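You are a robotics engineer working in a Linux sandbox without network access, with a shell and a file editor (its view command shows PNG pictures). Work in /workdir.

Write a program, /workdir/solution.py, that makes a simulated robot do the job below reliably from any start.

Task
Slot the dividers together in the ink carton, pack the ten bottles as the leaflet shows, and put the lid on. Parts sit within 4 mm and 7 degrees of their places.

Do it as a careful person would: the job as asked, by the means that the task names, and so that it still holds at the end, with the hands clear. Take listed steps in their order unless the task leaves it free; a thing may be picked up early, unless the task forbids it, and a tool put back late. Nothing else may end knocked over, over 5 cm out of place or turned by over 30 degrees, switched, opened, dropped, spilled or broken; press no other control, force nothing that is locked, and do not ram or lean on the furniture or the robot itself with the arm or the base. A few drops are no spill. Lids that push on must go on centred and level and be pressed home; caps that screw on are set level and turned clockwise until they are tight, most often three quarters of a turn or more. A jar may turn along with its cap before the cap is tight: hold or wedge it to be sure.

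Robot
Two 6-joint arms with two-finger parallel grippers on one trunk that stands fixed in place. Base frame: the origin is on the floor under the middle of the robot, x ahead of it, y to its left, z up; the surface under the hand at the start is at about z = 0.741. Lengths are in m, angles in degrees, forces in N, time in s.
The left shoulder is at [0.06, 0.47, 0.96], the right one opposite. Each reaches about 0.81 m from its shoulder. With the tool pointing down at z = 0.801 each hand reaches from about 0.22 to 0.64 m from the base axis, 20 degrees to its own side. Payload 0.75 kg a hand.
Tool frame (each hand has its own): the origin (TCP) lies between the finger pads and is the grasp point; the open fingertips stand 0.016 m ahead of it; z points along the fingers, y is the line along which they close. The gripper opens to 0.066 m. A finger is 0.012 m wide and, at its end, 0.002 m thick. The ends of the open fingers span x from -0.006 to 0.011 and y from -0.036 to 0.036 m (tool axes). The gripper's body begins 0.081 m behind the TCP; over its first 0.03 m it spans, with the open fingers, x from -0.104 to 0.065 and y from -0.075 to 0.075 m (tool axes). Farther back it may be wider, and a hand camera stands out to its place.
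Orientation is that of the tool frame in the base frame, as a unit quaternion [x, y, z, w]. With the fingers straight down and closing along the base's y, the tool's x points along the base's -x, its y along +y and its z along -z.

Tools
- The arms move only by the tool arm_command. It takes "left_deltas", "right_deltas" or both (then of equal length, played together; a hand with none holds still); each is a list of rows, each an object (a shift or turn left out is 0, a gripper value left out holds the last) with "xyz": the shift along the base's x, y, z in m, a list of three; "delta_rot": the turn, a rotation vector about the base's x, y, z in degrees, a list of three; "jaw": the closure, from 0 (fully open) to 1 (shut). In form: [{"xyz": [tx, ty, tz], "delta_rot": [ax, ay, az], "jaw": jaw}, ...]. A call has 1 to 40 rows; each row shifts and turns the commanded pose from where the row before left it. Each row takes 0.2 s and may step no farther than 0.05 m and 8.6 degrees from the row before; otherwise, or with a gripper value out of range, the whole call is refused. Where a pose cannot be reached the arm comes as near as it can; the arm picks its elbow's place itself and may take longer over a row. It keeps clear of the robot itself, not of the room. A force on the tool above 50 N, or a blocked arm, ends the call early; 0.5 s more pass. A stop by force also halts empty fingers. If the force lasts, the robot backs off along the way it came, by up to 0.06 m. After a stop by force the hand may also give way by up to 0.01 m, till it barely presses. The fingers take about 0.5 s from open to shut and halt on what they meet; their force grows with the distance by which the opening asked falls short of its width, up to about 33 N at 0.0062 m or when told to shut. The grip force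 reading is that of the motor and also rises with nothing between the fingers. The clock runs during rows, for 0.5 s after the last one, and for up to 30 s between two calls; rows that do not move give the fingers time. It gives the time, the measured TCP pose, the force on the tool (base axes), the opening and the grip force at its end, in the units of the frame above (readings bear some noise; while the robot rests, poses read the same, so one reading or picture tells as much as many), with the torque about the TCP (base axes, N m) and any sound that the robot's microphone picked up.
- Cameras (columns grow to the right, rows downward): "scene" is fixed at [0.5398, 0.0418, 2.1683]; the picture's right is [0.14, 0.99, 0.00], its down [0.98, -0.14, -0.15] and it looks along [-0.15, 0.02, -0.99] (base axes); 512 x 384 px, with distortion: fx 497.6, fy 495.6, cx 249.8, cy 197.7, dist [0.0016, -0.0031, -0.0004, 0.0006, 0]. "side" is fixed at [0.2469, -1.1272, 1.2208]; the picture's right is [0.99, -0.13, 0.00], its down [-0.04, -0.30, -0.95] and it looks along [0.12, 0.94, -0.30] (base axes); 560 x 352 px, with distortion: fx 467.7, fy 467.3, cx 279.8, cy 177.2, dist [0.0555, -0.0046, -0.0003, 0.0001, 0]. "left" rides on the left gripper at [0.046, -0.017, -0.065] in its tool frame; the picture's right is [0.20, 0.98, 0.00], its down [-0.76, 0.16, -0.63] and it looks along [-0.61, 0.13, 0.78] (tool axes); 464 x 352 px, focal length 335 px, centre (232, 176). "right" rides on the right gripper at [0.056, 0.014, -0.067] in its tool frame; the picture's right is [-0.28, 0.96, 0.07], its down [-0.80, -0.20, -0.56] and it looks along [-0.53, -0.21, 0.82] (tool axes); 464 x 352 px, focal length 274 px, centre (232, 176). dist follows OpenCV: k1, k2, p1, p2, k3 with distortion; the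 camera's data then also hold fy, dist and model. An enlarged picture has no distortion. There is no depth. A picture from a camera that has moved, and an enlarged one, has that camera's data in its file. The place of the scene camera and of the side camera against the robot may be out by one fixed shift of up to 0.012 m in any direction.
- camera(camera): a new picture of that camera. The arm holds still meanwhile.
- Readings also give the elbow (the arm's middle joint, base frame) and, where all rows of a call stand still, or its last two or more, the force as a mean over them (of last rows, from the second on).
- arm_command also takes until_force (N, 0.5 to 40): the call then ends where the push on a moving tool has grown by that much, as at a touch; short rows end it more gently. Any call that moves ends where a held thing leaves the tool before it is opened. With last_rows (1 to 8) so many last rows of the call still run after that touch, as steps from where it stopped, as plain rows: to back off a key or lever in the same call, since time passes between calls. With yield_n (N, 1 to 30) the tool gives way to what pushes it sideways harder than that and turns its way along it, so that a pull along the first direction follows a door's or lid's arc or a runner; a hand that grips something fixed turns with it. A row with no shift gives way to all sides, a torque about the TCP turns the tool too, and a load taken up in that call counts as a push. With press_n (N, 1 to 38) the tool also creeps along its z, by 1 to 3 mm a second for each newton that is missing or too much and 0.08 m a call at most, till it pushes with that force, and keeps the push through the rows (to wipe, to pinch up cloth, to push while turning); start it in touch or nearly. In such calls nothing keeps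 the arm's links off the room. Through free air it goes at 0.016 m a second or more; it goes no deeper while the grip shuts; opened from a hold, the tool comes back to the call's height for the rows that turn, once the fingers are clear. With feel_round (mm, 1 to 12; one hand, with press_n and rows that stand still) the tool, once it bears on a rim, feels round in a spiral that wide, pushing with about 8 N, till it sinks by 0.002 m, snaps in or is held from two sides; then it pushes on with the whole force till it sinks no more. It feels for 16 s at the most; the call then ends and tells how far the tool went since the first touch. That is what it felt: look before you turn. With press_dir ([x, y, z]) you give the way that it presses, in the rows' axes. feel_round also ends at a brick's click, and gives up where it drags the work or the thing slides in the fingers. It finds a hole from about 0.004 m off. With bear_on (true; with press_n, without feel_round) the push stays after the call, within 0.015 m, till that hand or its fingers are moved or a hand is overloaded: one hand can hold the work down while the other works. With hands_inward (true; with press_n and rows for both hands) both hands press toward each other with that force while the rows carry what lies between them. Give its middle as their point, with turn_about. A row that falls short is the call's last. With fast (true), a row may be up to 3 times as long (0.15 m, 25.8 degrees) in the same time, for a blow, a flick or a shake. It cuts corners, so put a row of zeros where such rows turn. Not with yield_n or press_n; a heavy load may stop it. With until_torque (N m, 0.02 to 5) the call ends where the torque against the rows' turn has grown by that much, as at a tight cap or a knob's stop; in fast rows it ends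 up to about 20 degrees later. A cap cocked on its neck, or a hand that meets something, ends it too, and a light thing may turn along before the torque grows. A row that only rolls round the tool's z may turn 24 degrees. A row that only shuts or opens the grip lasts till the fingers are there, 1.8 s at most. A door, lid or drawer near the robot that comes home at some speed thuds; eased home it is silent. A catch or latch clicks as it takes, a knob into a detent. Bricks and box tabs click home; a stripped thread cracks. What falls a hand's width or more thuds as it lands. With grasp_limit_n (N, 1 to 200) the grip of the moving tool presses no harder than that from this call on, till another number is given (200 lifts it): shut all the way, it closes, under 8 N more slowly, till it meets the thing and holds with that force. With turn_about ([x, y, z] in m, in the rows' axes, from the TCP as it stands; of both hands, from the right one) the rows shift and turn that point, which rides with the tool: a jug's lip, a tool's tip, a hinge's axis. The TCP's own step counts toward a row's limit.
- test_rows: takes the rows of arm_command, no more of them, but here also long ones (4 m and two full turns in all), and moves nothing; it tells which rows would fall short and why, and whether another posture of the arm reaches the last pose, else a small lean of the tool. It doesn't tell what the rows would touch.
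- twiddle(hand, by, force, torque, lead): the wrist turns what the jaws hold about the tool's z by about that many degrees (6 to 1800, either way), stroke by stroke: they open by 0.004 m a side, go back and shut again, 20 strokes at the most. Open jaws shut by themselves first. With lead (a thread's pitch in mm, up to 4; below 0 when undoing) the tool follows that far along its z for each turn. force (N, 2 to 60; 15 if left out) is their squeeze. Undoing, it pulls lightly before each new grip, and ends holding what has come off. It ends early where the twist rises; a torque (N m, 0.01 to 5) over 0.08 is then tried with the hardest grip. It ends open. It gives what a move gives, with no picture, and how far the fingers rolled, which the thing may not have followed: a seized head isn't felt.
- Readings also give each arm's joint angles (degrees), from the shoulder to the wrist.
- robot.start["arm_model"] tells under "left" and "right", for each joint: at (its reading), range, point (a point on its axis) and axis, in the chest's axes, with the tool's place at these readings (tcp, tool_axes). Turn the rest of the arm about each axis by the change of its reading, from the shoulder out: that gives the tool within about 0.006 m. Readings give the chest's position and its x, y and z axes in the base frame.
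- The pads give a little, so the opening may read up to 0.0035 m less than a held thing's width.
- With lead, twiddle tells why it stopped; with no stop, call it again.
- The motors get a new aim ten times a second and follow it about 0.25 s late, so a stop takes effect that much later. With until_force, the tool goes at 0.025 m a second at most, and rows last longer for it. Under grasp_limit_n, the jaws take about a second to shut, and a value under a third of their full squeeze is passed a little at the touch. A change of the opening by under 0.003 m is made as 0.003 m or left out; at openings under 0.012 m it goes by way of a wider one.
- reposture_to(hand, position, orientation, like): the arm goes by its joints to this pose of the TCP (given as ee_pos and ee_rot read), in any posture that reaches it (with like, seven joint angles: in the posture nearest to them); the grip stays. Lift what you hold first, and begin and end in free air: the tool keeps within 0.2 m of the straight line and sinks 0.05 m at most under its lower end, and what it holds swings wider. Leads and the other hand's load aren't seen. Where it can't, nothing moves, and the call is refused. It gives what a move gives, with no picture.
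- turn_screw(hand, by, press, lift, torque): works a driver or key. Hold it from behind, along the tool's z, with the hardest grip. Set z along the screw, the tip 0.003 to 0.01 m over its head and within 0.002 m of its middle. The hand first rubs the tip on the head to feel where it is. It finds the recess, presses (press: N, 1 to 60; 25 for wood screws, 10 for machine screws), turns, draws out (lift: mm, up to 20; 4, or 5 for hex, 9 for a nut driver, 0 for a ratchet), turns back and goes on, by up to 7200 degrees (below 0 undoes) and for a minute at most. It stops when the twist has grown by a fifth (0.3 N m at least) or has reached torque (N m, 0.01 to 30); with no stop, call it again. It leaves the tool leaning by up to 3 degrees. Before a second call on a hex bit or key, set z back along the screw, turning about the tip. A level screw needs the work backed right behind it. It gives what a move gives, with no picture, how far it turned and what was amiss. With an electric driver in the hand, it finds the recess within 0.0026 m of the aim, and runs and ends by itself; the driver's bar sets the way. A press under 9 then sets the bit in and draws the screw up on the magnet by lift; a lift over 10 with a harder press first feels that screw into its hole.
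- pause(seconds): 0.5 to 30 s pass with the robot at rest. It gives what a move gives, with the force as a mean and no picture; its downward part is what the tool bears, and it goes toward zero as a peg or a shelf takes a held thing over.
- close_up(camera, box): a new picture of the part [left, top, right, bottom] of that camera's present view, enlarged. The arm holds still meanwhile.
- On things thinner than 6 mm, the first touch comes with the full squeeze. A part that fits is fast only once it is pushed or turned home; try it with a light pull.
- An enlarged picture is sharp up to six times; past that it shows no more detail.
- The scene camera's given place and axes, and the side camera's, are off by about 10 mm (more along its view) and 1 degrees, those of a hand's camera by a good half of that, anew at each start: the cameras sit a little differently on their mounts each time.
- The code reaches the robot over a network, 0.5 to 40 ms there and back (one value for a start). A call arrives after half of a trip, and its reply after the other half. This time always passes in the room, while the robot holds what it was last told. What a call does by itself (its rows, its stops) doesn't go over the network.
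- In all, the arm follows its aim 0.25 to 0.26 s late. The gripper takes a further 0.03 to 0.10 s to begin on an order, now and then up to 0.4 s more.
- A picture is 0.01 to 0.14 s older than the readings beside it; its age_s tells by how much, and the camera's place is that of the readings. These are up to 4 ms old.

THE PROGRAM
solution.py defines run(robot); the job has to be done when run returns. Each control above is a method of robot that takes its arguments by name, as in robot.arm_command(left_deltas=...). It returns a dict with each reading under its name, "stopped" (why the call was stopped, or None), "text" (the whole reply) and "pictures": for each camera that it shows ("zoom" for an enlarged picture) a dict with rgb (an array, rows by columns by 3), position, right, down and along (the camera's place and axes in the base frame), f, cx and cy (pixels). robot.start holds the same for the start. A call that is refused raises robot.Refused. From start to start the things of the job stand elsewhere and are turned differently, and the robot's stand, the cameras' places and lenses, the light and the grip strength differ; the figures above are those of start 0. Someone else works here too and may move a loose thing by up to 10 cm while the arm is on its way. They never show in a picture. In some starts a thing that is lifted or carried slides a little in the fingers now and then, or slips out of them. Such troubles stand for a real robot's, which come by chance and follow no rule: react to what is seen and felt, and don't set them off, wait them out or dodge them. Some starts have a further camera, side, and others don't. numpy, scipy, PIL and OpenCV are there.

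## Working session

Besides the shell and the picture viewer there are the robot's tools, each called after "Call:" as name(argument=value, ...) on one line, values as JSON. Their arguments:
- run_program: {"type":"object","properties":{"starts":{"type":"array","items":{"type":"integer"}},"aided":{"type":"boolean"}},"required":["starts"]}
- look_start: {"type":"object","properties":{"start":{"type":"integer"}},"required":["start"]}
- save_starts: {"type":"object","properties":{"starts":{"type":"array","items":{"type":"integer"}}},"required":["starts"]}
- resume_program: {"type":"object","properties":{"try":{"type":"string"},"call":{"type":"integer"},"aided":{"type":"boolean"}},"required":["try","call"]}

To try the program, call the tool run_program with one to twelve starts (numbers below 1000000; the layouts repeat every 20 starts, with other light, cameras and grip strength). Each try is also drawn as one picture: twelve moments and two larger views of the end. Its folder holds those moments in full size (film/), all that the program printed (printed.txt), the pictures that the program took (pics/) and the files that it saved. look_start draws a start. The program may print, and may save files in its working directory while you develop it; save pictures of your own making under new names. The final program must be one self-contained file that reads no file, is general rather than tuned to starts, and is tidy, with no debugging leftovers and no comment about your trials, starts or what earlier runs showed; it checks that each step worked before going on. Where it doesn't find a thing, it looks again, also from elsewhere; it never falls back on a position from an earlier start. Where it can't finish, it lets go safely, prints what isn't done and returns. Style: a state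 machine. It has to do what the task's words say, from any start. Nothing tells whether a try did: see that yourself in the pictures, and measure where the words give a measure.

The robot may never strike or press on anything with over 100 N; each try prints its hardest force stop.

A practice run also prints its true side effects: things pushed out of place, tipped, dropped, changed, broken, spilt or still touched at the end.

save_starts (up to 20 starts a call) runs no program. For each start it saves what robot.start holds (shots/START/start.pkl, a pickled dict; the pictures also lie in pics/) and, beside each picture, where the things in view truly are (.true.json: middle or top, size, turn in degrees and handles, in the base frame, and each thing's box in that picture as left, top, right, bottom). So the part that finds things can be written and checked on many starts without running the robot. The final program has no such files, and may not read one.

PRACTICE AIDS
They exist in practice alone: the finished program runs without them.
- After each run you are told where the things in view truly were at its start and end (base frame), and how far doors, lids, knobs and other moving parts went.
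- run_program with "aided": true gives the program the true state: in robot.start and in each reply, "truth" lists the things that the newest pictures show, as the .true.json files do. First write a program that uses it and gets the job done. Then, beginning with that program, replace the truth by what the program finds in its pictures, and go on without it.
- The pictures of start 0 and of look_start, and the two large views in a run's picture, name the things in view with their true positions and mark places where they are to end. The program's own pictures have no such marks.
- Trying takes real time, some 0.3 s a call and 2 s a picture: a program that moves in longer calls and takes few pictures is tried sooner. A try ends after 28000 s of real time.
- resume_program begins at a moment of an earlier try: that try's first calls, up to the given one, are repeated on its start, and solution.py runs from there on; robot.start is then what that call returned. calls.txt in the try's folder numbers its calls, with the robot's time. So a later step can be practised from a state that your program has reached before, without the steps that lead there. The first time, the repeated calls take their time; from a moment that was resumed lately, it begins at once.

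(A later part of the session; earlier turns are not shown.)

```bash
cd /workdir && cat src/50_arm.py src/60_plan.py
```

```text
# ------------------------------------------------------------------------------------- the arms

JOINT_SIGNS = {"left": np.array([-1, 1, 1, -1, 1, -1]), "right": np.ones(6)}
LOWEST_JOINTS = np.array([-110, -70, 36, -125, 20, -165]) * DEG
HIGHEST_JOINTS = np.array([110, 68, 150, 125, 112, 165]) * DEG
FULL_GAP, APPROACH = 0.066, 0.07
PLATFORM_FRONT, PLATFORM_TOP = 0.165, 0.84
TOOL_PLAY = spread(0.2, 0.2, 0.2, 0.05, 0.05, 0.05)


class Setback(Exception):
    """A step did not go as planned."""


def camera_pose(shot):
    pose = np.eye(4)
    pose[:3] = np.column_stack([shot["right"], shot["down"], shot["along"], shot["position"]])
    return to_pose(to_step(pose))


def gap_between(balls, others):
    distances = norm(balls[0][..., None, :] - others[0], axis=-1)
    return np.min(distances - balls[1][:, None] - others[1], axis=(-2, -1))


class Arm:
    """One arm with its hand and camera. Poses that go in or out are true ones, not readings."""

    def __init__(self, robot, world, side):
        self.robot, self.world, self.side, self.partner = robot, world, side, None
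        belief = world.belief
        self.joints = ToolFrame(belief, Frame(belief, None, SHOULDERS[side], spread(10, 4, 1.5, 0.4, 0.4, 0)))
        self.tool = Frame(belief, self.joints, np.eye(4), TOOL_PLAY)
        self.take_readings(robot.start)
        self.command = SHOULDERS[side] @ joint_frames(self.joints.reading)[-1]
        self.camera = Frame(belief, self.tool, inv(self.command) @ camera_pose(robot.start["pictures"][side]),
                            spread(5, 5, 8, 0.7, 0.7, 0.7))
        self.command[:3, :3] = POINTING_DOWN[:3, :3]
        self.wish = joints_for(inv(SHOULDERS[side]) @ self.command)
        self.heading, self.sag = np.zeros(6), np.array([0, -0.8, 0, 0, 0, 0]) * DEG
        self.slack = np.array([0.09, 0.9, 0.33, 0.13, 0.22, 0.13]) * DEG

    @property
    def pose(self):
        return self.tool.pose

    @property
    def intent(self):
        """Where the tool would come to rest if nothing were in its way."""
        return self.joints.frames_at(self.wish)[-1]

    def take_readings(self, reply):
        angles = np.delete(reply[f"{self.side}_joint angles"], 2) * DEG * JOINT_SIGNS[self.side]
        tool = joint_frames(angles)[-1]
        tool[:3, 3] = reply[f"{self.side}_ee_pos"] - SHOULDERS[self.side][:3, 3]
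        self.joints.reading, self.gap = joints_for(tool), reply[f"{self.side}_finger_gap"]
        self.world.belief.reset(self.tool.span, TOOL_PLAY)

    # What the arm can do.

    def strain(self, poses):
        """A cost that grows toward the joints' limits, and is infinite beyond them."""
        q = self.joints.reading_for(poses)
        room = np.minimum(q - LOWEST_JOINTS, HIGHEST_JOINTS - q)
        return np.where(np.all(room > 0, axis=-1), np.sum(ramp(room, 20 * DEG, 0) ** 2, axis=-1), np.inf)

    def bearing(self, poses):
        """The direction of places as seen from the shoulder."""
        way = poses[..., :2, 3] - SHOULDERS[self.side][:2, 3]
        return np.arctan2(way[..., 1], way[..., 0])

    def body(self, gap):
        """The hand as balls in the tool frame: their centres and radii."""
        fingers = finger_points(gap).reshape(-1, 3)
        balls = [(x, y, -93, 15) for x in (-12, 12) for y in range(-64, 65, 16)]
        balls += [(-10, 0, -125, 35), (0, 0, -160, 35), (0, 0, -200, 40),
                  (-60, 0, -125, 22), (-85, 0, -118, 29), (-100, 0, -110, 28)]
        balls = np.vstack([np.multiply(balls, MM), np.r_[(self.camera.nominal @ shift(z=-0.012))[:3, 3], 0.02]])
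        return np.vstack([fingers, balls[:, :3]]), np.r_[np.zeros(len(fingers)), balls[:, 3]]

    def balls(self, reading):
        """The hand and the forearm at these joint readings, as balls in the base frame."""
        frames, (centres, radii) = self.joints.frames_at(reading), self.body(0)
        forearm = np.linspace(frames[2][:3, 3], frames[3][:3, 3], 8)
        return np.vstack([carry(frames[-1], centres[radii > 0]), forearm]), np.r_[radii[radii > 0], np.full(8, 0.04)]

    def clearance(self, poses, gap, solids):
        """The least distance from the hand, at each of these poses, to the table, the robot and the solids."""
        centres, radii = self.body(gap)
        points = carry(poses, centres)
        distances = [points[..., 2] - self.world.table.pose[2, 3], self.world.distance(points, solids),
                     np.maximum(points[..., 0] - PLATFORM_FRONT, points[..., 2] - PLATFORM_TOP)]
        apart = gap_between((points[..., radii > 0, :], radii[radii > 0]),
                            self.partner.balls(self.partner.joints.reading))
        return np.minimum(np.min(np.min(distances, axis=0) - radii, axis=-1), apart)

    def hulls(self):
        """Convex parts of the arm, for what they hide from a camera."""
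        frames, cube = self.joints.frames_at(self.joints.reading), np.column_stack(grid(*[(-1, 1)] * 3))
        parts = [np.vstack([carry(a, 0.04 * cube), carry(b, 0.04 * cube)])
                 for a, b in itertools.pairwise([frames[1], frames[2], frames[3], self.pose @ shift(z=-0.13)])]
        for middle, half in (((0, 0, -93), (30, 77, 14)), ((-75, 0, -115), (43, 24, 28))):
            parts.append(carry(self.pose, (middle + cube * half) * MM))
        return parts + [carry(self.camera.pose @ shift(z=-0.012), 0.014 * cube)]

    def fingers(self):
        return [carry(self.pose, finger) for finger in finger_points(self.gap)]

    # Moving.

    def drive(self, wishes, gap=None, rest=0, **options):
        """Sends rows for the joint readings that are wished, allowing for each joint's sag and friction."""
        rows = []
        for wish in wishes:
            self.heading = np.where(np.abs(wish - self.wish) > 0.03 * DEG, np.sign(wish - self.wish), self.heading)
            command = SHOULDERS[self.side] @ joint_frames(wish + self.sag + self.heading * self.slack)[-1]
            step = step_between(self.command, command)
            parts = 1 + int(max(norm(step[:3]) / 0.049, norm(step[3:]) / (8.5 * DEG)))
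            rows += [{"xyz": (step[:3] / parts).tolist(), "delta_rot": (step[3:] / parts / DEG).tolist()}] * parts
            self.wish, self.command = wish, command
        rows += [{}] * rest
        if gap is not None:
            rows[0] = dict(rows[0], jaw=float(np.clip(1 - gap / FULL_GAP, 0, 1)))
        for first in range(0, len(rows), 40):
            reply = self.robot.arm_command(**{f"{self.side}_deltas": rows[first:first + 40]}, **options)
            self.take_readings(reply)
            trouble = reply["stopped"] or next((key for key in reply if "out of reach" in key), None)
            if trouble:
                self.wish, self.heading = self.joints.reading, np.zeros(6)
                self.command = SHOULDERS[self.side] @ joint_frames(self.wish)[-1]
                raise Setback(f"the {self.side} arm stopped: {trouble}")

    def learn(self, start, wishes):
        """Corrects sag and friction by how far a free move missed.

        The shoulder's friction is so large that each of its directions is learnt by itself.
        """
        miss, heading = self.wish - self.joints.reading, self.heading[1]
        one_way = np.all(np.diff(wishes[:, 1], prepend=start[1]) * heading > -0.03 * DEG)
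        followed = one_way and (self.joints.reading - start)[1] * heading > 0.3 * DEG
        miss[1] *= 0.5 * (followed or miss[1] * heading > 0)
        self.sag, self.wish = self.sag + miss, self.joints.reading
        self.slack[1] += miss[1] * heading

    def readings_along(self, start, end, pace):
        step = step_between(start, end)
        count = 1 + int(max(norm(step[:3]) / pace, norm(step[3:]) / (6 * DEG)))
        parts = np.outer(np.arange(1, count + 1) / count, step)
        poses = to_pose(parts) @ start
        poses[:, :3, 3] = start[:3, 3] + parts[:, :3]
        return self.joints.reading_for(poses)

    def follow(self, readings, touching=False, **options):
        """Leads the joints through these readings. Free moves teach how far they trail their aim."""
        if np.isnan(readings).any():
            raise Setback(f"a pose is out of the {self.side} arm's reach")
        start = self.joints.reading
        self.drive(readings, **options)
        if not touching:
            if norm(step_between(self.pose, self.intent)[:3]) > 0.03:
                raise Setback(f"the {self.side} arm is held back")
            self.learn(start, np.array(readings))

    def go(self, goal, pace=0.025, **options):
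        """Goes in a straight line; pace is the length of a row."""
        self.follow(self.readings_along(self.intent, goal, pace), **options)

    def settle(self, goal, tip=np.zeros(3), tolerance=0.6 * MM, tries=5):
        """Nudges a point of the tool frame to where it is at the goal, at the height that it has.

        The shoulder, which has by far the most friction, stays as it is.
        """
        allowed = np.r_[tolerance, tolerance, spread(0, 0, 1.2, 0.8, 0.8, 0.4)[2:]]
        reluctance = np.diag((np.array([1.5, 0.01, 1, 1.5, 1.5, 2]) * DEG) ** -2.0)
        for _ in range(tries):
            miss = step_between(self.pose @ shift(*tip), goal @ shift(*tip)) * [1, 1, 0, 1, 1, 1]
            if norm(miss[:2]) > 0.02:
                raise Setback(f"the {self.side} arm is held back")
            if np.all(np.abs(miss) < allowed * [1, 1, 1, 1.5, 1.5, 1]):
                return
            twists = joint_twists(self.joints.frames_at(self.joints.reading))
            jacobian = own_steps(shift(*carry(self.pose, tip)[0]), twists) / allowed[:, None]
            nudge = np.linalg.solve(jacobian.T @ jacobian + reluctance, jacobian.T @ (miss / allowed))
            self.follow([self.wish + 0.8 * nudge])

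    def reach(self, goal, gap):
        """Goes the last part of the way to a grasp, along the fingers."""
        self.go(goal @ shift(z=-0.045), gap=gap)
        self.go(goal @ shift(z=-0.027), pace=0.01)
        self.settle(goal @ shift(z=-0.027), tolerance=2 * MM)
        self.go(goal @ shift(z=-0.005), pace=0.01)
        self.go(goal, pace=0.005)
        self.settle(goal, tolerance=1 * MM, tries=3)

    def withdraw(self):
        self.wish = self.joints.reading
        self.go(self.pose @ shift(z=-0.03), pace=0.01)
        self.go(self.pose @ shift(z=0.03 - APPROACH), gap=FULL_GAP, rest=1)

    def travel(self, goal, room=0.015, **options):
        """Goes to a pose in free air, over whatever stands between."""
        start, held = self.intent, self.world.riders(self.tool)
        solids, routes = self.world.solids(*held), []
        for rise, inward in itertools.product((0, 0.02, 0.04, 0.07, 0.11), (0, 25 * DEG)):
            level = max(start[2, 3], goal[2, 3]) + rise
            ends = [raised(end, min(level - end[2, 3], 2 * rise)) for end in (start, goal)]
            up, down = self.readings_along(start, ends[0], 0.03), self.readings_along(ends[1], goal, 0.03)
            swing = self.joints.reading_for(ends[1]) - up[-1]
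            if np.isnan(np.vstack([up, swing, down])).any():
                continue
            count = 2 + int(np.max((np.abs(swing) + 2 * inward) / (np.array([4, 4, 6, 6, 6, 7]) * DEG)))
            share = np.arange(1, count + 1)[:, None] / count
            across = up[-1] + share * swing + np.sin(np.pi * share) * inward * np.array([0, -0.8, 1, 0, -0.2, 0])
            poses = self.joints.frames_at(across)[-1]
            clearance = self.clearance(poses, FULL_GAP, solids).min()
            for thing in held:
                skin = carry(poses @ thing.frame.local, self.world.scale * skin_of(thing.shape))
                clearance = min(clearance, self.world.distance(skin, solids).min())
            routes.append((clearance, np.vstack([up, across, down]) if rise else across))
            if clearance >= room:
                break
        clearance, readings = max(routes, key=lambda route: route[0], default=(0, None))
        if clearance <= 2 * MM:
            raise Setback(f"the {self.side} arm has no free way")
        self.follow(readings, **options)

    def rise(self):
        """Goes straight up until the hand and its load are above the things."""
        height = self.world.table.pose[2, 3] + 0.17 - self.pose[2, 3]
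        if height > 0:
            self.wish = self.joints.reading
            readings = self.readings_along(self.pose, raised(self.pose, height), 0.01)
            self.follow(np.vstack([self.wish, readings[np.isfinite(readings).all(axis=1)]]), touching=True)

    def park(self):
        """Goes to the robot's side, clear of the other arm and of the scene camera's view."""
        side = np.sign(SHOULDERS[self.side][1, 3])
        goal = shift(0.22, 0.68 * side, 1.03) @ turn("z", 0.9 * side) @ POINTING_DOWN
        if norm(step_between(self.pose, goal)[:3]) > 0.06:
            self.travel(goal, room=0.04)

    def set_gap(self, gap, force=200, rest=1):
        self.drive([self.wish], gap=gap, rest=rest, grasp_limit_n=force)

    def viewpoint(self, place, distance=0.2, tilt=0.0, swerve=0.0, roll=0.0):
        """A pose from which the camera sees a place past the fingers, as near to the wish as may be."""
        farther, tilts, share = grid((0, 0.04, 0.08, 0.14, 0.22), np.arange(-20, 61, 10) * DEG, (1, 0.6, 0.2))
        poses = (shift(*place[:3, 3]) @ turn("z", self.bearing(place)) @ turn("y", -tilts)
                 @ turn("x", swerve * share) @ POINTING_DOWN @ turn("z", roll * share)
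                 @ shift(0.36 * (distance + farther) - 0.03, 0, -distance - farther))
        cost = (self.strain(poses) + 8 * farther + 2 * np.abs(tilts - tilt) + 2 * (1 - share)
                + np.where(self.clearance(poses, FULL_GAP, self.world.solids()) > 0.05, 0, np.inf))
        return poses[cost.argmin()] if np.isfinite(cost.min()) else None


class Cameras:
    """Takes pictures, with the robot's own parts marked in them."""

    def __init__(self, robot, world, arms):
        self.robot, self.world, self.arms = robot, world, arms
        self.scene = Frame(world.belief, None, camera_pose(robot.start["pictures"]["scene"]),
                           spread(12, 12, 20, 1, 1, 1))

    def shot(self, camera, left=0.0, top=0.0, part=1.0):
        """An enlarged part of a camera's view, given in shares of its width and height."""
        height, width = self.robot.start["pictures"][camera]["rgb"].shape[:2]
        box = [round(left * width), round(top * height), round((left + part) * width), round((top + part) * height)]
        return self.robot.close_up(camera=camera, box=box)["pictures"]["zoom"]

    def develop(self, shot, frame):
        picture = Picture(shot, frame)
        for arm in self.arms:
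            doubt = np.sqrt(np.diag(self.world.belief.cov)[arm.camera.span][:3].max())
            for hull in arm.fingers() + ([] if frame is arm.camera else arm.hulls()):
                picture.cover(hull, 1.2 * MM + 1.5 * doubt)
        return picture

    def from_hand(self, arm, with_fingers=False):
        shot = self.shot(arm.side)
        arm.joints.reading = joints_for(inv(SHOULDERS[arm.side]) @ camera_pose(shot) @ inv(arm.camera.nominal))
        if with_fingers:
            self.world.measure(Picture(shot, arm.camera), Thing(self.world, "fingers", OPEN_FINGERS, arm.tool))
        return self.develop(shot, arm.camera)

    def overview(self):
        """The scene camera's whole view at nearly three times its plain sharpness."""
        corners = itertools.product((0, 0.328, 0.656), repeat=2)
        tiles = [self.shot("scene", left, top, 0.344) for left, top in corners]
        return self.develop(stitch(self.shot("scene"), tiles), self.scene)


# ------------------------------------------------------------------------------------ planning

CARRYING_HEIGHT = 0.106
HALF_TURNS = turn("z", np.array([0, np.pi]))
ANY_TURN = turn("z", np.arange(0, 360, 10) * DEG)

Handling = namedtuple("Handling", "grips costs symmetries width opening force")
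Move = namedtuple("Move", "cost arm thing handling grip symmetry base place seat")


def pinch(places, tilts):
    """Tool poses with the middle of the pads at these places, leaning in the plane of the pads."""
    return places @ turn("y", -tilts) @ POINTING_DOWN @ shift(-2.7 * MM, 0, -8 * MM)


class Planner:
    """Chooses the arm, the grip and the place for each move."""

    def __init__(self, world, arms):
        self.world, self.arms = world, arms

    def handling(self, thing, packing):
        """The ways to hold a thing."""
        world, sized = self.world, self.world.sized
        if thing in world.bottles:
            tilts = np.arange(-20, 36 if packing else 61, 5) * DEG
            return Handling(pinch(sized(z=BOTTLE_HEIGHT - 9.5), tilts), ((tilts - 10 * DEG) / (20 * DEG)) ** 2,
                            ANY_TURN, 2 * CAP_RADIUS * MM, 0.036, 200)
        if thing is world.carton:
            side, along, tilts = grid(np.arange(4), (0, -30, 30, -60, 60), np.arange(-50, 51, 10) * DEG)
            on_end = side % 2
            places = turn("z", side * np.pi / 2) @ sized(
                along / (1 + 1.4 * on_end), (np.where(on_end, *CARTON_SIZE[:2]) - WALL) / 2, CARTON_SIZE[2] - 13)
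            return Handling(pinch(places, tilts), (tilts / (35 * DEG)) ** 2 + (along / 20) ** 2 + 1.5 * on_end,
                            HALF_TURNS, WALL * MM, 0.02, 15)
        tilts = np.arange(-40, 41, 10) * DEG
        costs = (tilts / (20 * DEG)) ** 2
        if thing is world.lid:
            return Handling(pinch(sized(z=HANDLE_HEIGHT), tilts), costs,
                            HALF_TURNS, 2 * HANDLE_RADIUS * MM, 0.03, 200)
        offset, opening = (0, 0.028) if thing is world.long_divider else (-20, 0.016)
        return Handling(pinch(sized(offset, 0, CARD_HEIGHT - 12), tilts), costs,
                        HALF_TURNS, CARD_THICKNESS * MM, opening, 200)

    def awkwardness(self, arm, tools, gap, solids):
        """The cost of taking a thing up, or putting it down, at each of these tool poses."""
        roll = np.nan_to_num(arm.joints.reading_for(tools)[..., [3, 5]])
        cost = (arm.strain(tools) + arm.strain(tools @ shift(z=-APPROACH))
                + arm.strain(raised(tools, CARRYING_HEIGHT)) + np.sum((roll / [0.8, 2.2]) ** 2, axis=-1))
        possible = np.isfinite(cost)
        if possible.any():
            way = tools[possible][:, None] @ shift(z=-np.array([0, 0.02, APPROACH]))
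            clearance = arm.clearance(way, gap, solids).min(axis=1)
            cost[possible] += np.where(clearance > 1.5 * MM, 4 * ramp(clearance, 9 * MM, 1.5 * MM) ** 2, np.inf)
        return cost

    def best_move(self, thing, base, places, extra=0.0):
        """The cheapest Move of a thing to one of the places on a base frame, or None."""
        packing = base is self.world.carton.frame
        handling, solids, best = self.handling(thing, packing), self.world.solids(thing), None
        for arm in self.arms:
            taking = self.awkwardness(arm, thing.pose @ handling.symmetries @ handling.grips[:, None],
                                      handling.opening, solids) + handling.costs[:, None]
            for k in np.argsort(taking.min(axis=1)):
                if taking[k].min() + np.min(extra) >= (best.cost if best else np.inf):
                    break
                ends = places[:, None] @ handling.symmetries
                costs = (taking[k].min() + np.reshape(extra, (-1, 1))
                         + self.awkwardness(arm, base.pose @ ends @ handling.grips[k], handling.opening, solids))
                choice = np.unravel_index(costs.argmin(), costs.shape)
                if costs[choice] < (best.cost if best else np.inf):
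                    best = Move(costs[choice], arm, thing, handling, handling.grips[k],
                                handling.symmetries[taking[k].argmin()], base, ends[choice],
                                places[choice[0]] if packing else None)
        return best

    def steadying(self, move):
        """The cost, and the grip on the long divider, for the other hand to keep it up during a move."""
        helper, divider = move.arm.partner, self.world.long_divider
        along, tilts, flips = grid((-85, -75, -45, 45, 75, 85), np.arange(-50, 51, 10) * DEG, (0, np.pi))
        grips = pinch(self.world.sized(along, 0, CARD_HEIGHT - 6) @ turn("z", flips), tilts)
        tools = divider.pose @ grips
        costs = self.awkwardness(helper, tools, 0.028, self.world.solids(divider)) + (tilts / (50 * DEG)) ** 2
        end = move.base.pose @ move.place @ move.grip
        worker = [move.arm.balls(move.arm.joints.reading_for(pose)) for pose in
                  [end @ shift(z=-APPROACH), *raised(end, np.linspace(0, CARRYING_HEIGHT, 4))]]
        for k in np.flatnonzero(np.isfinite(costs)):
            apart = min(gap_between(helper.balls(helper.joints.reading_for(tools[k])), balls) for balls in worker)
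            costs[k] += 6 * ramp(apart, 0.06, 0.015) ** 2 if apart > 0.015 else np.inf
        return costs.min(), grips[costs.argmin()]

    def effort(self, arm, places, tilts):
        """The cost of working above places with the best of these outward tilts."""
        above = shift(places[..., 0, 3], places[..., 1, 3], self.world.table.pose[2, 3] + 0.18)
        above = above @ turn("z", arm.bearing(places))
        return np.min([arm.strain(pinch(above, tilt * DEG)) + (tilt / 25) ** 2 for tilt in tilts], axis=0)

    def nearest_arm(self, thing):
        return min(self.arms, key=lambda arm: norm((thing.pose - SHOULDERS[arm.side])[:2, 3]))

    def crowding(self, shape, places, solids):
        """How near the solids come to a shape that is put at each of these places on the table."""
        distances = np.full(len(places), 0.2)
        for other, pose in solids:
            near = norm(places[:, :2, 3] - pose[:2, 3], axis=1) < shape.extent + other.extent + 0.06
            points = carry(inv(places[near] @ stretch(self.world.scale)) @ pose, skin_of(other)[::2])
            points[..., 2] = 1 * MM
            distances[near] = np.minimum(distances[near], distance_to(shape, points).min(axis=1))
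        return distances

    def work_place(self):
        """Where on the table the carton is best packed, and the bottles that are in the way there."""
        world = self.world
        x, y, yaw = grid(np.arange(0.25, 0.48, 0.02), np.arange(-0.16, 0.17, 0.02), np.arange(0, 180, 15) * DEG)
        places = np.vstack([[world.carton.frame.local], shift(x, y) @ turn("z", yaw)])
        slots = places[:, None] @ world.sized(SLOTS[:2])
        cells = places[:, None] @ world.sized(*grid((-2 * CELL_PITCH, 2 * CELL_PITCH), (-22, 22)))
        cost = (2 * self.effort(self.nearest_arm(world.rack), slots, [0]).max(axis=1)
                + self.effort(self.nearest_arm(world.lid), places, [0]))
        helper = self.nearest_arm(world.rack).partner
        cost += 12 * np.sin(yaw_of(places) - helper.bearing(places)) ** 4
        for arm in self.arms:
            share = np.mean([self.nearest_arm(bottle) is arm for bottle in world.bottles])
            cost += (0.3 + 2 * share) * self.effort(arm, cells, range(0, 31, 5)).clip(max=20).mean(axis=1)
        margin = world.inside_table(carry(places, border(*CARTON_SIZE[:2], 300) * MM * world.scale)).min(axis=1)
        cost += np.where(margin > 8 * MM, 2 * ramp(margin, 0.035, 0.008) ** 2, np.inf)
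        cost[0] -= 1.5
        places, cost = places[np.isfinite(cost)], cost[np.isfinite(cost)]
        if not len(places):
            raise Setback("there is no place on the table where both hands reach the carton")
        room = self.crowding(CARTON, places, world.solids(world.carton, *world.bottles))
        bottles = [bottle for bottle in world.bottles if bottle.found]
        in_the_way = np.array([self.crowding(CARTON, places, [(bottle.shape, bottle.pose)]) < 0.012
                               for bottle in bottles])
        cost += np.where(room > 0.012, ramp(room, 0.04, 0.012), 100) + 0.8 * in_the_way.sum(axis=0)
        return places[cost.argmin()], list(itertools.compress(bottles, in_the_way[:, cost.argmin()]))

    def move_aside(self, thing, reserved=None):
        """A Move of a thing to a free spot on the table from which it is easy to take."""
        world = self.world
        yaws = [0] if thing in world.bottles else np.arange(0, 180, 30) * DEG
        x, y, yaw = grid(np.arange(0.22, 0.66, 0.025), np.arange(-0.6, 0.62, 0.025), yaws)
        places = shift(x, y) @ turn("z", yaw)
        solids = world.solids(thing) + ([] if reserved is None else [(CARTON, reserved)])
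        room = self.crowding(thing.shape, places, solids)
        margin = world.inside_table(carry(places, skin_of(thing.shape))).min(axis=1)
        cost = (2 * np.min([self.effort(arm, places, range(0, 41, 5)) for arm in self.arms], axis=0)
                + np.where((room > 0.018) & (margin > 0.02), 2 * ramp(room, 0.06, 0.018), np.inf)
                + norm(places[:, :2, 3] - thing.pose[:2, 3], axis=1))
        cost[norm(places[:, :2, 3] - thing.pose[:2, 3], axis=1) < 0.03] = np.inf
        order = np.argsort(cost)[:np.isfinite(cost).sum()]
        for first in range(0, min(len(order), 300), 25):
            some = order[first:first + 25]
            move = self.best_move(thing, world.table, places[some], cost[some])
            if move:
                return move
        return None
```

```bash
cd /workdir && cat src/70_job.py; cat dev/harness.py
```

```text
# --------------------------------------------------------------------------- the state machine

MOST_SETBACKS = 3
SEEKING_PLACES = [(x, side * y) for side in (1, -1)
                  for x, y in ((0.5, 0.5), (0.3, 0.35), (0.3, 0.1), (0.55, 0.15), (0.75, 0.2))]

NUDGED = spread(1.5, 1.5, 0, 0, 0, 0.8)
SHOVED = spread(7, 7, 0, 0, 0, 4)
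JOGGED = spread(0.6, 0.5, 0.1, 1, 0.1, 0.7)
SEATED = spread(1, 1, 1.5, 1, 1, 0.7)
TOTTERING = spread(1, 1, 1, 5, 0.5, 0.5)
GRIPPED = spread(0.5, 0.3, 0.5, 0.5, 0.6, 0.4)
SLIPPED = spread(3, 0.3, 6, 1, 5, 0.5)


class Job:
    """Each state is a method that does one step, checks it and returns the next state."""

    def __init__(self, robot):
        self.robot, self.world = robot, World()
        left, right = self.arms = [Arm(robot, self.world, side) for side in ("left", "right")]
        left.partner, right.partner = right, left
        self.cameras = Cameras(robot, self.world, self.arms)
        self.planner = Planner(self.world, self.arms)
        self.inks = self.left_end = self.overview = None
        self.calibrated = self.carton_placed = False
        self.move = self.helper = self.steadying_grip = None
        self.tries = self.setbacks = 0

    def run(self, state):
        while state:
            try:
                state = state()
            except (Setback, self.robot.Refused) as setback:
                print(f"Setback: {setback}.")
                self.setbacks += 1
                state = (self.report if state == self.give_up
                         else self.recover if self.setbacks <= MOST_SETBACKS else self.give_up)

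    # What is to be done.

    def steps(self):
        """The leaflet's steps: for each the parts that it takes and their seats in the carton."""
        world, sized = self.world, self.world.sized
        steps = [([world.long_divider], sized(0, 0, [FLOOR]))]
        for slots in (SLOTS[:2], SLOTS[2:]):
            steps.append((world.short_dividers, sized(slots, 0, FLOOR) @ turn("z", np.pi / 2)))
        for column, ink in zip(range(2, -3, -1), np.repeat(self.inks, (2, 1, 2))):
            steps.append(([bottle for bottle in world.bottles if bottle.shape is BOTTLES[ink]],
                          sized(self.left_end * column * CELL_PITCH, [-21.8, 21.8], FLOOR)))
        return steps + [([world.lid], sized(0, 0, [FLOOR + BOTTLE_HEIGHT + WALL - LID_SIZE[2]]))]

    # Looking.

    def use(self, arm):
        for other in self.arms:
            if other not in (arm, self.helper):
                other.park()

    def measure_all(self, picture):
        """Measures the things near a hand's camera, nearest first."""
        def distance(thing):
            return norm((thing.pose - picture.frame.pose)[:3, 3]) - thing.shape.extent

        things = [thing for thing in self.world.things if thing.found and len(thing.shape.edges)]
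        for thing in sorted(things, key=distance):
            if distance(thing) < 0.4:
                self.world.measure(picture, thing)

    def measure_with_contents(self, picture, holder):
        """Measures a thing on the table and what stands in it; tells for each whether it is there."""
        world = self.world
        seen = {holder: world.measure(picture, holder, NUDGED, SHOVED)}
        for thing in world.riders(holder.frame) if seen[holder] is not False else ():
            seen[thing] = world.measure(picture, thing, JOGGED, 4 * JOGGED)
        return seen

    def survey(self):
        """Checks from above that the things on the table are still there, and looks for the others."""
        world = self.world
        self.use(None)
        self.overview = picture = self.cameras.overview()
        for thing in world.riders(world.table):
            if thing is not world.leaflet and world.measure(picture, thing, NUDGED) is False:
                world.lose(thing)
        world.search(picture)
        self.inks = self.inks or world.read_leaflet(picture)
        return self.seek if self.calibrated else self.calibrate

    def seek(self):
        """Looks with the hands' cameras for whatever the scene camera has not shown."""
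        world = self.world
        for x, y in SEEKING_PLACES:
            if self.inks and all(thing.found for thing in world.things if thing is not world.rack):
                break
            place = world.table.pose @ shift(x, y, 0.03)
            arm = self.arms[y < 0]
            goal = arm.viewpoint(place, 0.25, (20 + 100 * (x - 0.4)) * DEG)
            if goal is not None:
                self.use(arm)
                arm.travel(goal, room=0.04, rest=1)
                picture = self.cameras.from_hand(arm)
                world.search(picture)
                self.inks = self.inks or world.read_leaflet(picture)
        missing = {thing.name for thing in world.things if not thing.found} - {"rack"}
        if missing or not self.inks:
            raise Setback(f"not found: {', '.join(sorted(missing)) or 'the order of the inks'}")
        return self.carry if self.is_holding() else self.choose

    def calibrate(self):
        """Each hand looks at the things near it from many sides, which shows up its errors."""
        world = self.world
        views = ((0.24, 10, 0, 0), (0.16, 0, 0, 80), (0.16, 20, 20, -80), (0.14, 35, -20, 30),
                 (0.12, 10, -15, -130), (0.12, 30, 15, 130), (0.10, 15, 0, 0))
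        for arm in self.arms:
            self.use(arm)
            near = [thing for thing in [world.carton, world.rack, world.lid] + world.bottles
                    if thing.found and self.planner.nearest_arm(thing) is arm]
            near.sort(key=lambda thing: norm((thing.pose - SHOULDERS[arm.side])[:2, 3]) - thing.shape.extent)
            for k, (thing, (distance, *angles)) in enumerate(zip(itertools.cycle(near), views)):
                goal = arm.viewpoint(raised(thing.pose, 0.05), distance, *np.multiply(angles, DEG))
                if goal is not None:
                    arm.travel(goal, room=0.04, gap=FULL_GAP, rest=1)
                    picture = self.cameras.from_hand(arm, with_fingers=k < 2)
                    if k < 2:
                        world.align(picture)
                    self.measure_all(picture)
        world.trace_table(self.overview)
        self.calibrated = True
        return self.seek

    # One move of one thing.

    def choose(self):
        world, planner = self.world, self.planner
        self.tries = 0
        if not self.carton_placed:
            place, in_the_way = planner.work_place()
            if in_the_way:
                self.move = planner.move_aside(in_the_way[0], reserved=place)
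            elif np.allclose(place, world.carton.frame.local):
                self.carton_placed = True
                return self.choose
            else:
                self.move = planner.best_move(world.carton, world.table, place[None])
            if not self.move:
                raise Setback("the carton cannot be brought within reach")
            return self.inspect
        if world.long_divider.seat is None:
            self.left_end = np.sign(world.carton.pose[:2, 0] @ [0.3, 1])
        for parts, seats in self.steps():
            seats = np.array([seat for seat in seats if not any(
                part.seat is not None and norm(part.seat - seat) < 0.01 for part in parts)])
            if len(seats):
                loose = [part for part in parts if part.seat is None and part.found]
                if parts is world.short_dividers and len(loose) == len(parts):
                    return self.choose_first_short
                moves = [move for part in loose if (move := planner.best_move(part, world.carton.frame, seats))]
                moves = moves or [move for part in loose if (move := planner.move_aside(part))]
                if not moves:
                    raise Setback(f"no {parts[0].name} is within reach")
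                self.move = min(moves, key=lambda move: move.cost)
                return self.inspect
        return self.finish

    def choose_first_short(self):
        """Until a short divider crosses it, the slightest jolt topples the long one; so both hands work."""
        world, planner, plans = self.world, self.planner, []
        parts, seats = self.steps()[1]
        for part, seat in itertools.product(parts, seats):
            move = planner.best_move(part, world.carton.frame, seat[None])
            if move:
                cost, grip = planner.steadying(move)
                plans.append((move.cost + cost, move, grip))
        if not plans:
            raise Setback("no short divider is within reach")
        cost, self.move, self.steadying_grip = min(plans, key=lambda plan: plan[0])
        return self.steady if np.isfinite(cost) else self.inspect

    def steady(self):
        """The other hand sets its fingers close on both sides of the long divider."""
        world, helper = self.world, self.move.arm.partner
        self.use(helper)
        helper.travel(world.long_divider.pose @ self.steadying_grip @ shift(z=-APPROACH), gap=FULL_GAP, rest=1)
        if not self.measure_with_contents(self.cameras.from_hand(helper), world.carton).get(world.long_divider):
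            raise Setback("the long divider is not where it was")
        self.helper = helper
        helper.reach(world.long_divider.pose @ self.steadying_grip, 0.028)
        helper.set_gap(0.007)
        return self.inspect

    def dismiss_helper(self):
        helper, self.helper = self.helper, None
        if helper:
            helper.set_gap(0.024)
            helper.withdraw()

    def grasp_pose(self):
        return self.move.thing.pose @ self.move.symmetry @ self.move.grip

    def inspect(self):
        """Looks at the thing from just before the grasp, as it may have been moved."""
        arm, thing, rack = self.move.arm, self.move.thing, self.world.rack
        self.use(arm)
        arm.travel(self.grasp_pose() @ shift(z=-APPROACH), gap=FULL_GAP, rest=1)
        holder = rack if thing.frame.parent is rack.frame else thing
        if not self.measure_with_contents(self.cameras.from_hand(arm), holder).get(thing):
            raise Setback(f"the {thing.name} is not where it was")
        return self.grasp

    def grasp(self):
        arm, goal = self.move.arm, self.grasp_pose()
        arm.reach(goal, self.move.handling.opening)
        self.grip(goal)
        arm.go(raised(arm.intent, 0.025), pace=0.008, touching=True)
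        self.feel_load()
        arm.go(raised(goal, CARRYING_HEIGHT))
        return self.carry

    def grip(self, goal):
        """Shuts the fingers; the thing then rides with the hand, squared up between the pads."""
        move = self.move
        move.arm.set_gap(0, move.handling.force)
        miss = to_pose(to_step(inv(move.arm.pose) @ goal) * [1, 0, 1, 0, 1, 0])
        move.thing.frame.put(move.arm.tool, miss @ inv(move.grip), GRIPPED)
        self.feel_load()

    def is_holding(self):
        move = self.move
        return (move is not None and move.thing.frame.parent is move.arm.tool
                and move.handling.width / 4 < move.arm.gap < move.handling.width + 3 * MM)

    def feel_load(self):
        if not self.is_holding():
            raise Setback(f"the {self.move.thing.name} is not in the fingers")

    def look_at_load(self):
        move = self.move
        self.feel_load()
        picture = self.cameras.from_hand(move.arm)
        if self.world.measure(picture, move.thing, GRIPPED, SLIPPED, pivot=move.grip[:3, 3]) is False:
            raise Setback(f"the {move.thing.name} does not sit in the fingers as it should")
        return picture

    def target(self):
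        """Where the held thing is to go; a seat moves with the dividers that border it."""
        move, offset = self.move, np.zeros(3)
        top = (move.place @ self.world.sized(z=CARD_HEIGHT))[:, 3]
        for divider in self.world.dividers:
            frame = divider.frame
            if divider.seat is not None and frame.parent is move.base and abs(inv(frame.nominal)[1] @ top) < 0.03:
                offset += frame.nominal[:3, 1] * ((inv(frame.nominal) - inv(frame.local))[1] @ top) / 2
        return move.base.pose @ shift(*offset * (move.thing is not self.world.lid)) @ move.place

    def place_pose(self, lift=0.0):
        """The tool pose that has the held thing so far above its place."""
        return raised(self.target() @ inv(self.move.thing.frame.local), lift)

    def lift(self):
        return self.move.thing.pose[2, 3] - self.target()[2, 3]

    def entry(self):
        """The lift at which the held thing meets the carton's rim."""
        if self.move.seat is None:
            return 0.0
        return CARTON_SIZE[2] * MM * self.world.scale - self.move.seat[2, 3]

    def is_in_place(self, tolerance):
        return np.all(np.abs(to_step(inv(self.move.base.pose @ self.move.place) @ self.move.thing.pose)) < tolerance)

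    def carry(self):
        self.feel_load()
        self.move.arm.travel(self.place_pose(CARRYING_HEIGHT - self.move.place[2, 3]), room=0.008)
        return self.align

    def align(self):
        arm, thing, world = self.move.arm, self.move.thing, self.world
        self.look_at_load()
        arm.go(self.place_pose(self.entry() + 0.03), pace=0.01)
        arm.go(self.place_pose(self.entry() + 0.017), pace=0.007, rest=1)
        picture = self.look_at_load()
        if self.move.seat is not None:
            seen = self.measure_with_contents(picture, world.carton)
            if seen[world.carton] is False:
                raise Setback("the carton is not where it was")
        arm.go(self.place_pose(self.entry() + 0.005), pace=0.005)
        if self.move.seat is not None:
            arm.settle(self.place_pose(), thing.frame.local[:3, 3], tries=8)
        return self.lower

    def lower(self):
        """Goes down in stages. An arm that trails its command and gains nothing is blocked."""
        arm, thing, entry = self.move.arm, self.move.thing, self.entry()
        stages = [lift for lift in (entry - 0.005, entry - 0.013, entry - 0.028, 0.012) if 0.006 < lift < entry]
        if thing is not self.world.long_divider:
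            stages += [-0.001, -0.004, -0.008, -0.014, -0.022]
        for lift in sorted(stages, reverse=True):
            before = self.lift()
            arm.go(self.place_pose(lift), pace=0.003 if before > entry - 0.008 else 0.005, touching=True)
            self.feel_load()
            lag, stuck = self.lift() - lift, before - self.lift() < 1.5 * MM
            if self.lift() < (2.5 if stuck else 1.2) * MM:
                return self.release
            if lag > (0.008 if stuck else 0.016) + 0.004 * min(self.tries, 4) * (self.lift() < entry - 0.008):
                return self.back_off
        return self.stand_up if thing is self.world.long_divider else self.back_off

    def stand_up(self):
        """The long divider stands on its edge only if it is let go without any load on it.

        The fingers stay close on both sides until it is seen to stand.
        """
        move, world = self.move, self.world
        arm, divider = move.arm, move.thing
        for lift in (0.0015, 0, -0.002, -0.005):
            arm.go(self.place_pose(lift), pace=0.003, touching=True)
            if self.lift() < 2.5 * MM:
                break
        else:
            return self.back_off
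        arm.set_gap(0.014, rest=6)
        divider.frame.put(move.base, inv(move.base.pose) @ raised(divider.pose, -self.lift()), TOTTERING)
        if not self.measure_with_contents(self.cameras.from_hand(arm), world.carton).get(divider):
            raise Setback("the long divider is not between the fingers")
        if self.is_in_place(spread(2, 1.5, 2, 2.5, 1, 0.8)):
            return self.release
        self.grip(divider.pose @ move.grip)
        arm.go(self.place_pose(0.025), pace=0.01, touching=True)
        arm.go(self.place_pose(0.01), pace=0.005)
        self.tries += 1
        if self.tries > 12:
            raise Setback("the long divider does not stand")
        return self.stand_up

    def back_off(self):
        self.move.arm.go(self.place_pose(self.entry() + 0.045), pace=0.01)
        self.tries += 1
        if self.tries > 8:
            raise Setback(f"the {self.move.thing.name} does not go in")
        return self.align

    def release(self):
        move = self.move
        arm, thing = move.arm, move.thing
        if thing is self.world.lid:
            arm.go(self.place_pose(-0.01), pace=0.004, touching=True)
            arm.go(self.place_pose(), pace=0.004, touching=True)
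        arm.set_gap(move.handling.opening)
        if move.seat is None:
            pose = thing.pose
            thing.frame.put(move.base, shift(*pose[:2, 3]) @ turn("z", yaw_of(pose)), 2 * NUDGED + KNOWN)
        else:
            thing.frame.put(move.base, move.place, SEATED)
        arm.withdraw()
        return self.verify

    def verify(self):
        move, world = self.move, self.world
        holder = move.thing if move.seat is None else world.carton
        seen = self.measure_with_contents(self.cameras.from_hand(move.arm), holder)
        if not seen.get(move.thing):
            raise Setback(f"the {move.thing.name} is not where it was put")
        if self.helper and seen[world.long_divider] is False:
            raise Setback("the long divider no longer stands")
        move.thing.seat = move.seat
        self.carton_placed |= move.thing is world.carton
        self.setbacks *= move.seat is None
        self.dismiss_helper()
        return self.choose

    # After a setback, and at the end.

    def recover(self):
        """Gets the working hand clear, so that everything can be looked at again."""
        move = self.move
        if move:
            if move.thing.frame.parent is move.arm.tool and not self.is_holding():
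                self.world.lose(move.thing)
                move.thing.frame.put(self.world.table, inv(self.world.table.pose) @ move.thing.pose, KNOWN)
                move.arm.set_gap(move.handling.opening)
            move.arm.rise()
        if not self.is_holding():
            self.dismiss_helper()
        return self.survey

    def give_up(self):
        return self.report

    def finish(self):
        self.use(None)
        return self.report

    def report(self):
        world = self.world
        left = [part.name for part in world.dividers + world.bottles + [world.lid] if part.seat is None]
        print(f"Not done, not in place: {', '.join(left)}." if left else "The carton is packed and its lid is on.")


def run(robot):
    job = Job(robot)
    job.run(job.survey)
import os; os.environ['OMP_NUM_THREADS']=os.environ['OPENBLAS_NUM_THREADS']='1'
import sys,re,glob,pickle,time,traceback; sys.path[:0]=['/workdir/dev','/workdir']
from dbg import *
np.set_printoptions(precision=1,suppress=True,linewidth=200,floatmode='fixed')
U=spread(1,1,1,1,1,1)
class Done(BaseException): pass
class Rec:
    def __init__(s,robot): s.r=robot; s.start=robot.start; s.Refused=robot.Refused; s.f=open('replies.pkl','wb'); pickle.dump(robot.start,s.f); s.n=0; s.t=0; s.truth=[]; s.last={}
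    def __getattr__(s,name):
        def call(**kw):
            r=getattr(s.r,name)(**kw); pickle.dump((name,kw,r),s.f); s.f.flush(); s.n+=1; s.t=r.get('time',s.t); s.truth=r.get('truth',[])
            if 'time' in r: s.last=r
            return r
        return call
class Replay:
    class Refused(Exception): pass
    def __init__(s,d,upto=1e9): s.f=open(d+'/replies.pkl','rb'); s.start=pickle.load(s.f); s.n=0; s.t=0; s.truth=[]; s.upto=upto; s.last={}
    def __getattr__(s,name):
        def call(**kw):
            try: n,k,r=pickle.load(s.f)
            except EOFError: raise Done
            if n!=name or s.n>=s.upto or k.get('camera')!=kw.get('camera'): raise Done
            s.n+=1; s.t=r.get('time',s.t); s.truth=r.get('truth',[])
            if 'time' in r: s.last=r
            return r
        return call
def shapes():
    d={k:v for k,v in vars(main).items() if isinstance(v,Shape)}; d.update(BOTTLES); return d
def save(job,R,state,out):
    os.makedirs(out+'/ck',exist_ok=True); f=out+'/ck/%03d_%.1f_%s.pkl'%(R.n,R.t,state)
    if glob.glob(out+'/ck/%03d_*'%R.n): return
    names={id(v):k for k,v in shapes().items()}
    class Pk(pickle.Pickler):
        def persistent_id(s,o): return 'robot' if o is R else names.get(id(o)) or ('none' if isinstance(o,Picture) and job.calibrated else None)
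    with open(f,'wb') as h: pickle.dump((R.n,state,[R.last.get(s+'_ee_pos') for s in('left','right')],vars(R).get('origin')),h); Pk(h).dump(job)
def load(f,R):
    S=shapes()
    class Un(pickle.Unpickler):
        def persistent_load(s,p): return R if p=='robot' else S.get(p)
    h=open(f,'rb'); R.n,state,_,origin=pickle.load(h); R.origin=origin or os.path.abspath(os.path.dirname(f)+'/..')
    R.last=R.start; R.t=R.start['time']; R.start=pickle.load(open(R.origin+'/replies.pkl','rb')); job=Un(h).load(); fresh=Job(R)
    for a,b in [(job,fresh),(job.world,fresh.world),(job.cameras,fresh.cameras),*zip(job.arms,fresh.arms),*zip(job.world.things,fresh.world.things)]:
        for k,v in vars(b).items(): vars(a).setdefault(k,v)
    return job,state
def find_ck(start):
    for f in sorted(glob.glob('/workdir/runs/*/ck/*.pkl'),key=lambda f:(abs(float(os.path.basename(f).split('_')[1])-start['time']),f))[:60]:
        pos=pickle.load(open(f,'rb'))[2]
        if pos[0] is not None and norm(np.subtract(pos,[start[s+'_ee_pos'] for s in('left','right')]))<.002: return f
    raise RuntimeError('no checkpoint')
def go(R,out='.',show=(),hook=None,ck=None,keep=None):
    first=None
    if R.start.get('time',0)>0 and not ck: ck=find_ck(R.start); print('resumed',ck)
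    if ck: job,first=load(ck,R)
    else: job=Job(R)
    log=open(out+'/log.txt','w'); w=job.world; P=lambda *a: print(re.sub(r'(?<=\S) +',' ',' '.join(map(str,a))).replace('[ ','[').replace('-0.0','0').replace('.0 ',' ').replace('.0]',']'),file=log,flush=True); pend=[]
    os.makedirs(out+'/ov',exist_ok=True)
    def flush():
        for n,p,bad in pend:
            if bad or n in show: cv2.imwrite(out+'/ov/%03d.png'%n,overlay(w,p,k=2 if p.rgb.shape[1]<700 else 1))
        pend.clear()
    def wrap(cls,name,after=None,before=None):
        if not hasattr(cls,name): return
        f=getattr(cls,name)
        def g(s,*a,**k):
            b=before(s,*a,**k) if before else None; r=f(s,*a,**k)
            if after: after(s,r,b,*a,**k)
            return r
        g.__name__=name; setattr(cls,name,g)
    def rel(t):
        m=job.move; T=m.base.pose@m.place; e=step_between(T,t.pose); C=m.base.pose[:3,:3].T; s='est %s'%(np.r_[C@e[:3],C@e[3:]]/U)
        c=[u for u in R.truth if 'carton' in u['name']]; us=[u for u in R.truth if u['name'].split()[-1]==t.name.split()[-1]]
        if c and us and m.seat is not None:
            h=us[0]['size'][2]/2; u=min(us,key=lambda u:norm(u['centre']-(t.pose@shift(z=h))[:3,3]-(c[0]['centre']-(w.carton.pose@shift(z=.031))[:3,3])))
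            s+=' true-est %s tilt %s'%((C@(np.subtract(u['centre'],c[0]['centre'])-((t.pose@w.sized(z=(BOTTLE_HEIGHT if 'bottle' in t.name else CARD_HEIGHT)/2))-w.carton.pose@w.sized(z=CARTON_SIZE[2]/2))[:3,3]))*1000,u['tilt'])
        return s
    for name,f in list(vars(Job).items()):
        if name in 'steady choose_first_short stand_up survey seek calibrate choose inspect grasp carry align lower back_off release verify recover finish press give_up read_leaflet look_closer place_carton final_check set_down'.split():
            def aft(s,r,b,name=name):
                flush(); m=s.move; x=''
                if name.startswith('choose') and m and r in(s.inspect,s.steady): x='%s %s cost %.1f at %s -> %s %s q %s'%(m.arm.side,m.thing.name,m.cost,m.thing.pose[:2,3]*1000,'seat' if m.seat is not None else 'table',np.r_[m.place[:2,3]*1000,yaw_of(m.place)/DEG],m.arm.joints.reading_for(m.base.pose@m.place@m.grip)/DEG)+' tilt %.0f'%(180-tilt_of(m.grip)/DEG)
                if name in ('stand_up','align','lower','verify','press'): x=rel(m.thing)
                if name=='survey': x='missing %s %s'%([t.name for t in w.things if not t.found],s.inks)
                if name=='calibrate': x='L %.1f '%(w.scale*220)+' '.join(str(w.belief.mean[A.joints.span]/DEG) for A in s.arms)
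                P('%d t%.0f %s>%s %s'%(R.n,R.t,name.upper(),getattr(r,'__name__',r),x))
            wrap(Job,name,aft,lambda s,name=name: keep and save(s,R,name,keep))
    wrap(Cameras,'develop',lambda s,r,b,*a,**k: pend.append([R.n,r,False]))
    last=[None]
    wrap(World,'match',lambda s,r,b,*a,**k: last.__setitem__(0,r))
    def meas(s,r,b,p,t,*a,**k):
        m=last[0]
        if m:
            J=s.relation(p,t); P('    see',R.n,t.name,'q%.2f n%d'%(m.quality,m.count),to_step(inv(b)@inv(p.frame.pose)@t.pose)/U,'sd',np.sqrt(np.abs(np.diag(J@s.belief.cov@J.T)))[:6]/U,'' if r else 'FAIL')
            if not r and pend: pend[-1][2]=True
    wrap(World,'measure',meas,lambda s,p,t,*a,**k: inv(p.frame.pose)@t.pose)
    wrap(Arm,'drive',lambda s,r,b,*a,**k: P('      mv',R.n,s.side[0],s.pose[:3,3]*1000,'off',step_between(s.intent,s.pose)/U,'lead',(s.wish+s.sag+s.heading*s.slack-s.joints.reading)/DEG,''.join('-0+'[int(h)+1] for h in s.heading),'gap %.1f'%(s.gap*1000),'F',np.array(R.last[s.side+'_force'])),lambda *a,**k: flush())
    main.print=lambda *a: (P('PRINT',R.n,*a),print(R.n,*a))
    if hook: hook(job,P)
    try: job.run(*([getattr(job,first)] if first else [job.survey]))
    except Done: pass
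    except Exception: P(traceback.format_exc()); print(traceback.format_exc()[-600:])
    flush(); return job
try: from hooks import hook
except ImportError: hook=None
def run(robot):
    R=Rec(robot); t=time.process_time(); job=go(R,keep='.',hook=hook); w=job.world
    print('packed',sum(t.seat is not None for t in w.things),'cpu %.0f'%(time.process_time()-t))
    for cam in ('side','scene'):
        if cam in robot.start['pictures']:
            c=robot.start['pictures'][cam]; d=raised(w.carton.pose,.05)[:3,3]-c['position']; z=d@c['along']; H,W=c['rgb'].shape[:2]
            u=c['cx']+c['f']*(d@c['right'])/z; v=c['cy']+c['f']*(d@c['down'])/z; k=.17*c['f']/z
            robot.close_up(camera=cam,box=[max(0,int(u-k)),max(0,int(v-k*.7)),min(W,int(u+k)),min(H,int(v+k*.7))])
if __name__=='__main__':
    os.makedirs('/tmp/rp',exist_ok=True); show=[int(x) for x in sys.argv[2:]]
    go(Replay(sys.argv[1],max(show) if show else 1e9),'/tmp/rp',show,keep=sys.argv[1] if os.environ.get('KEEP') else None)
```

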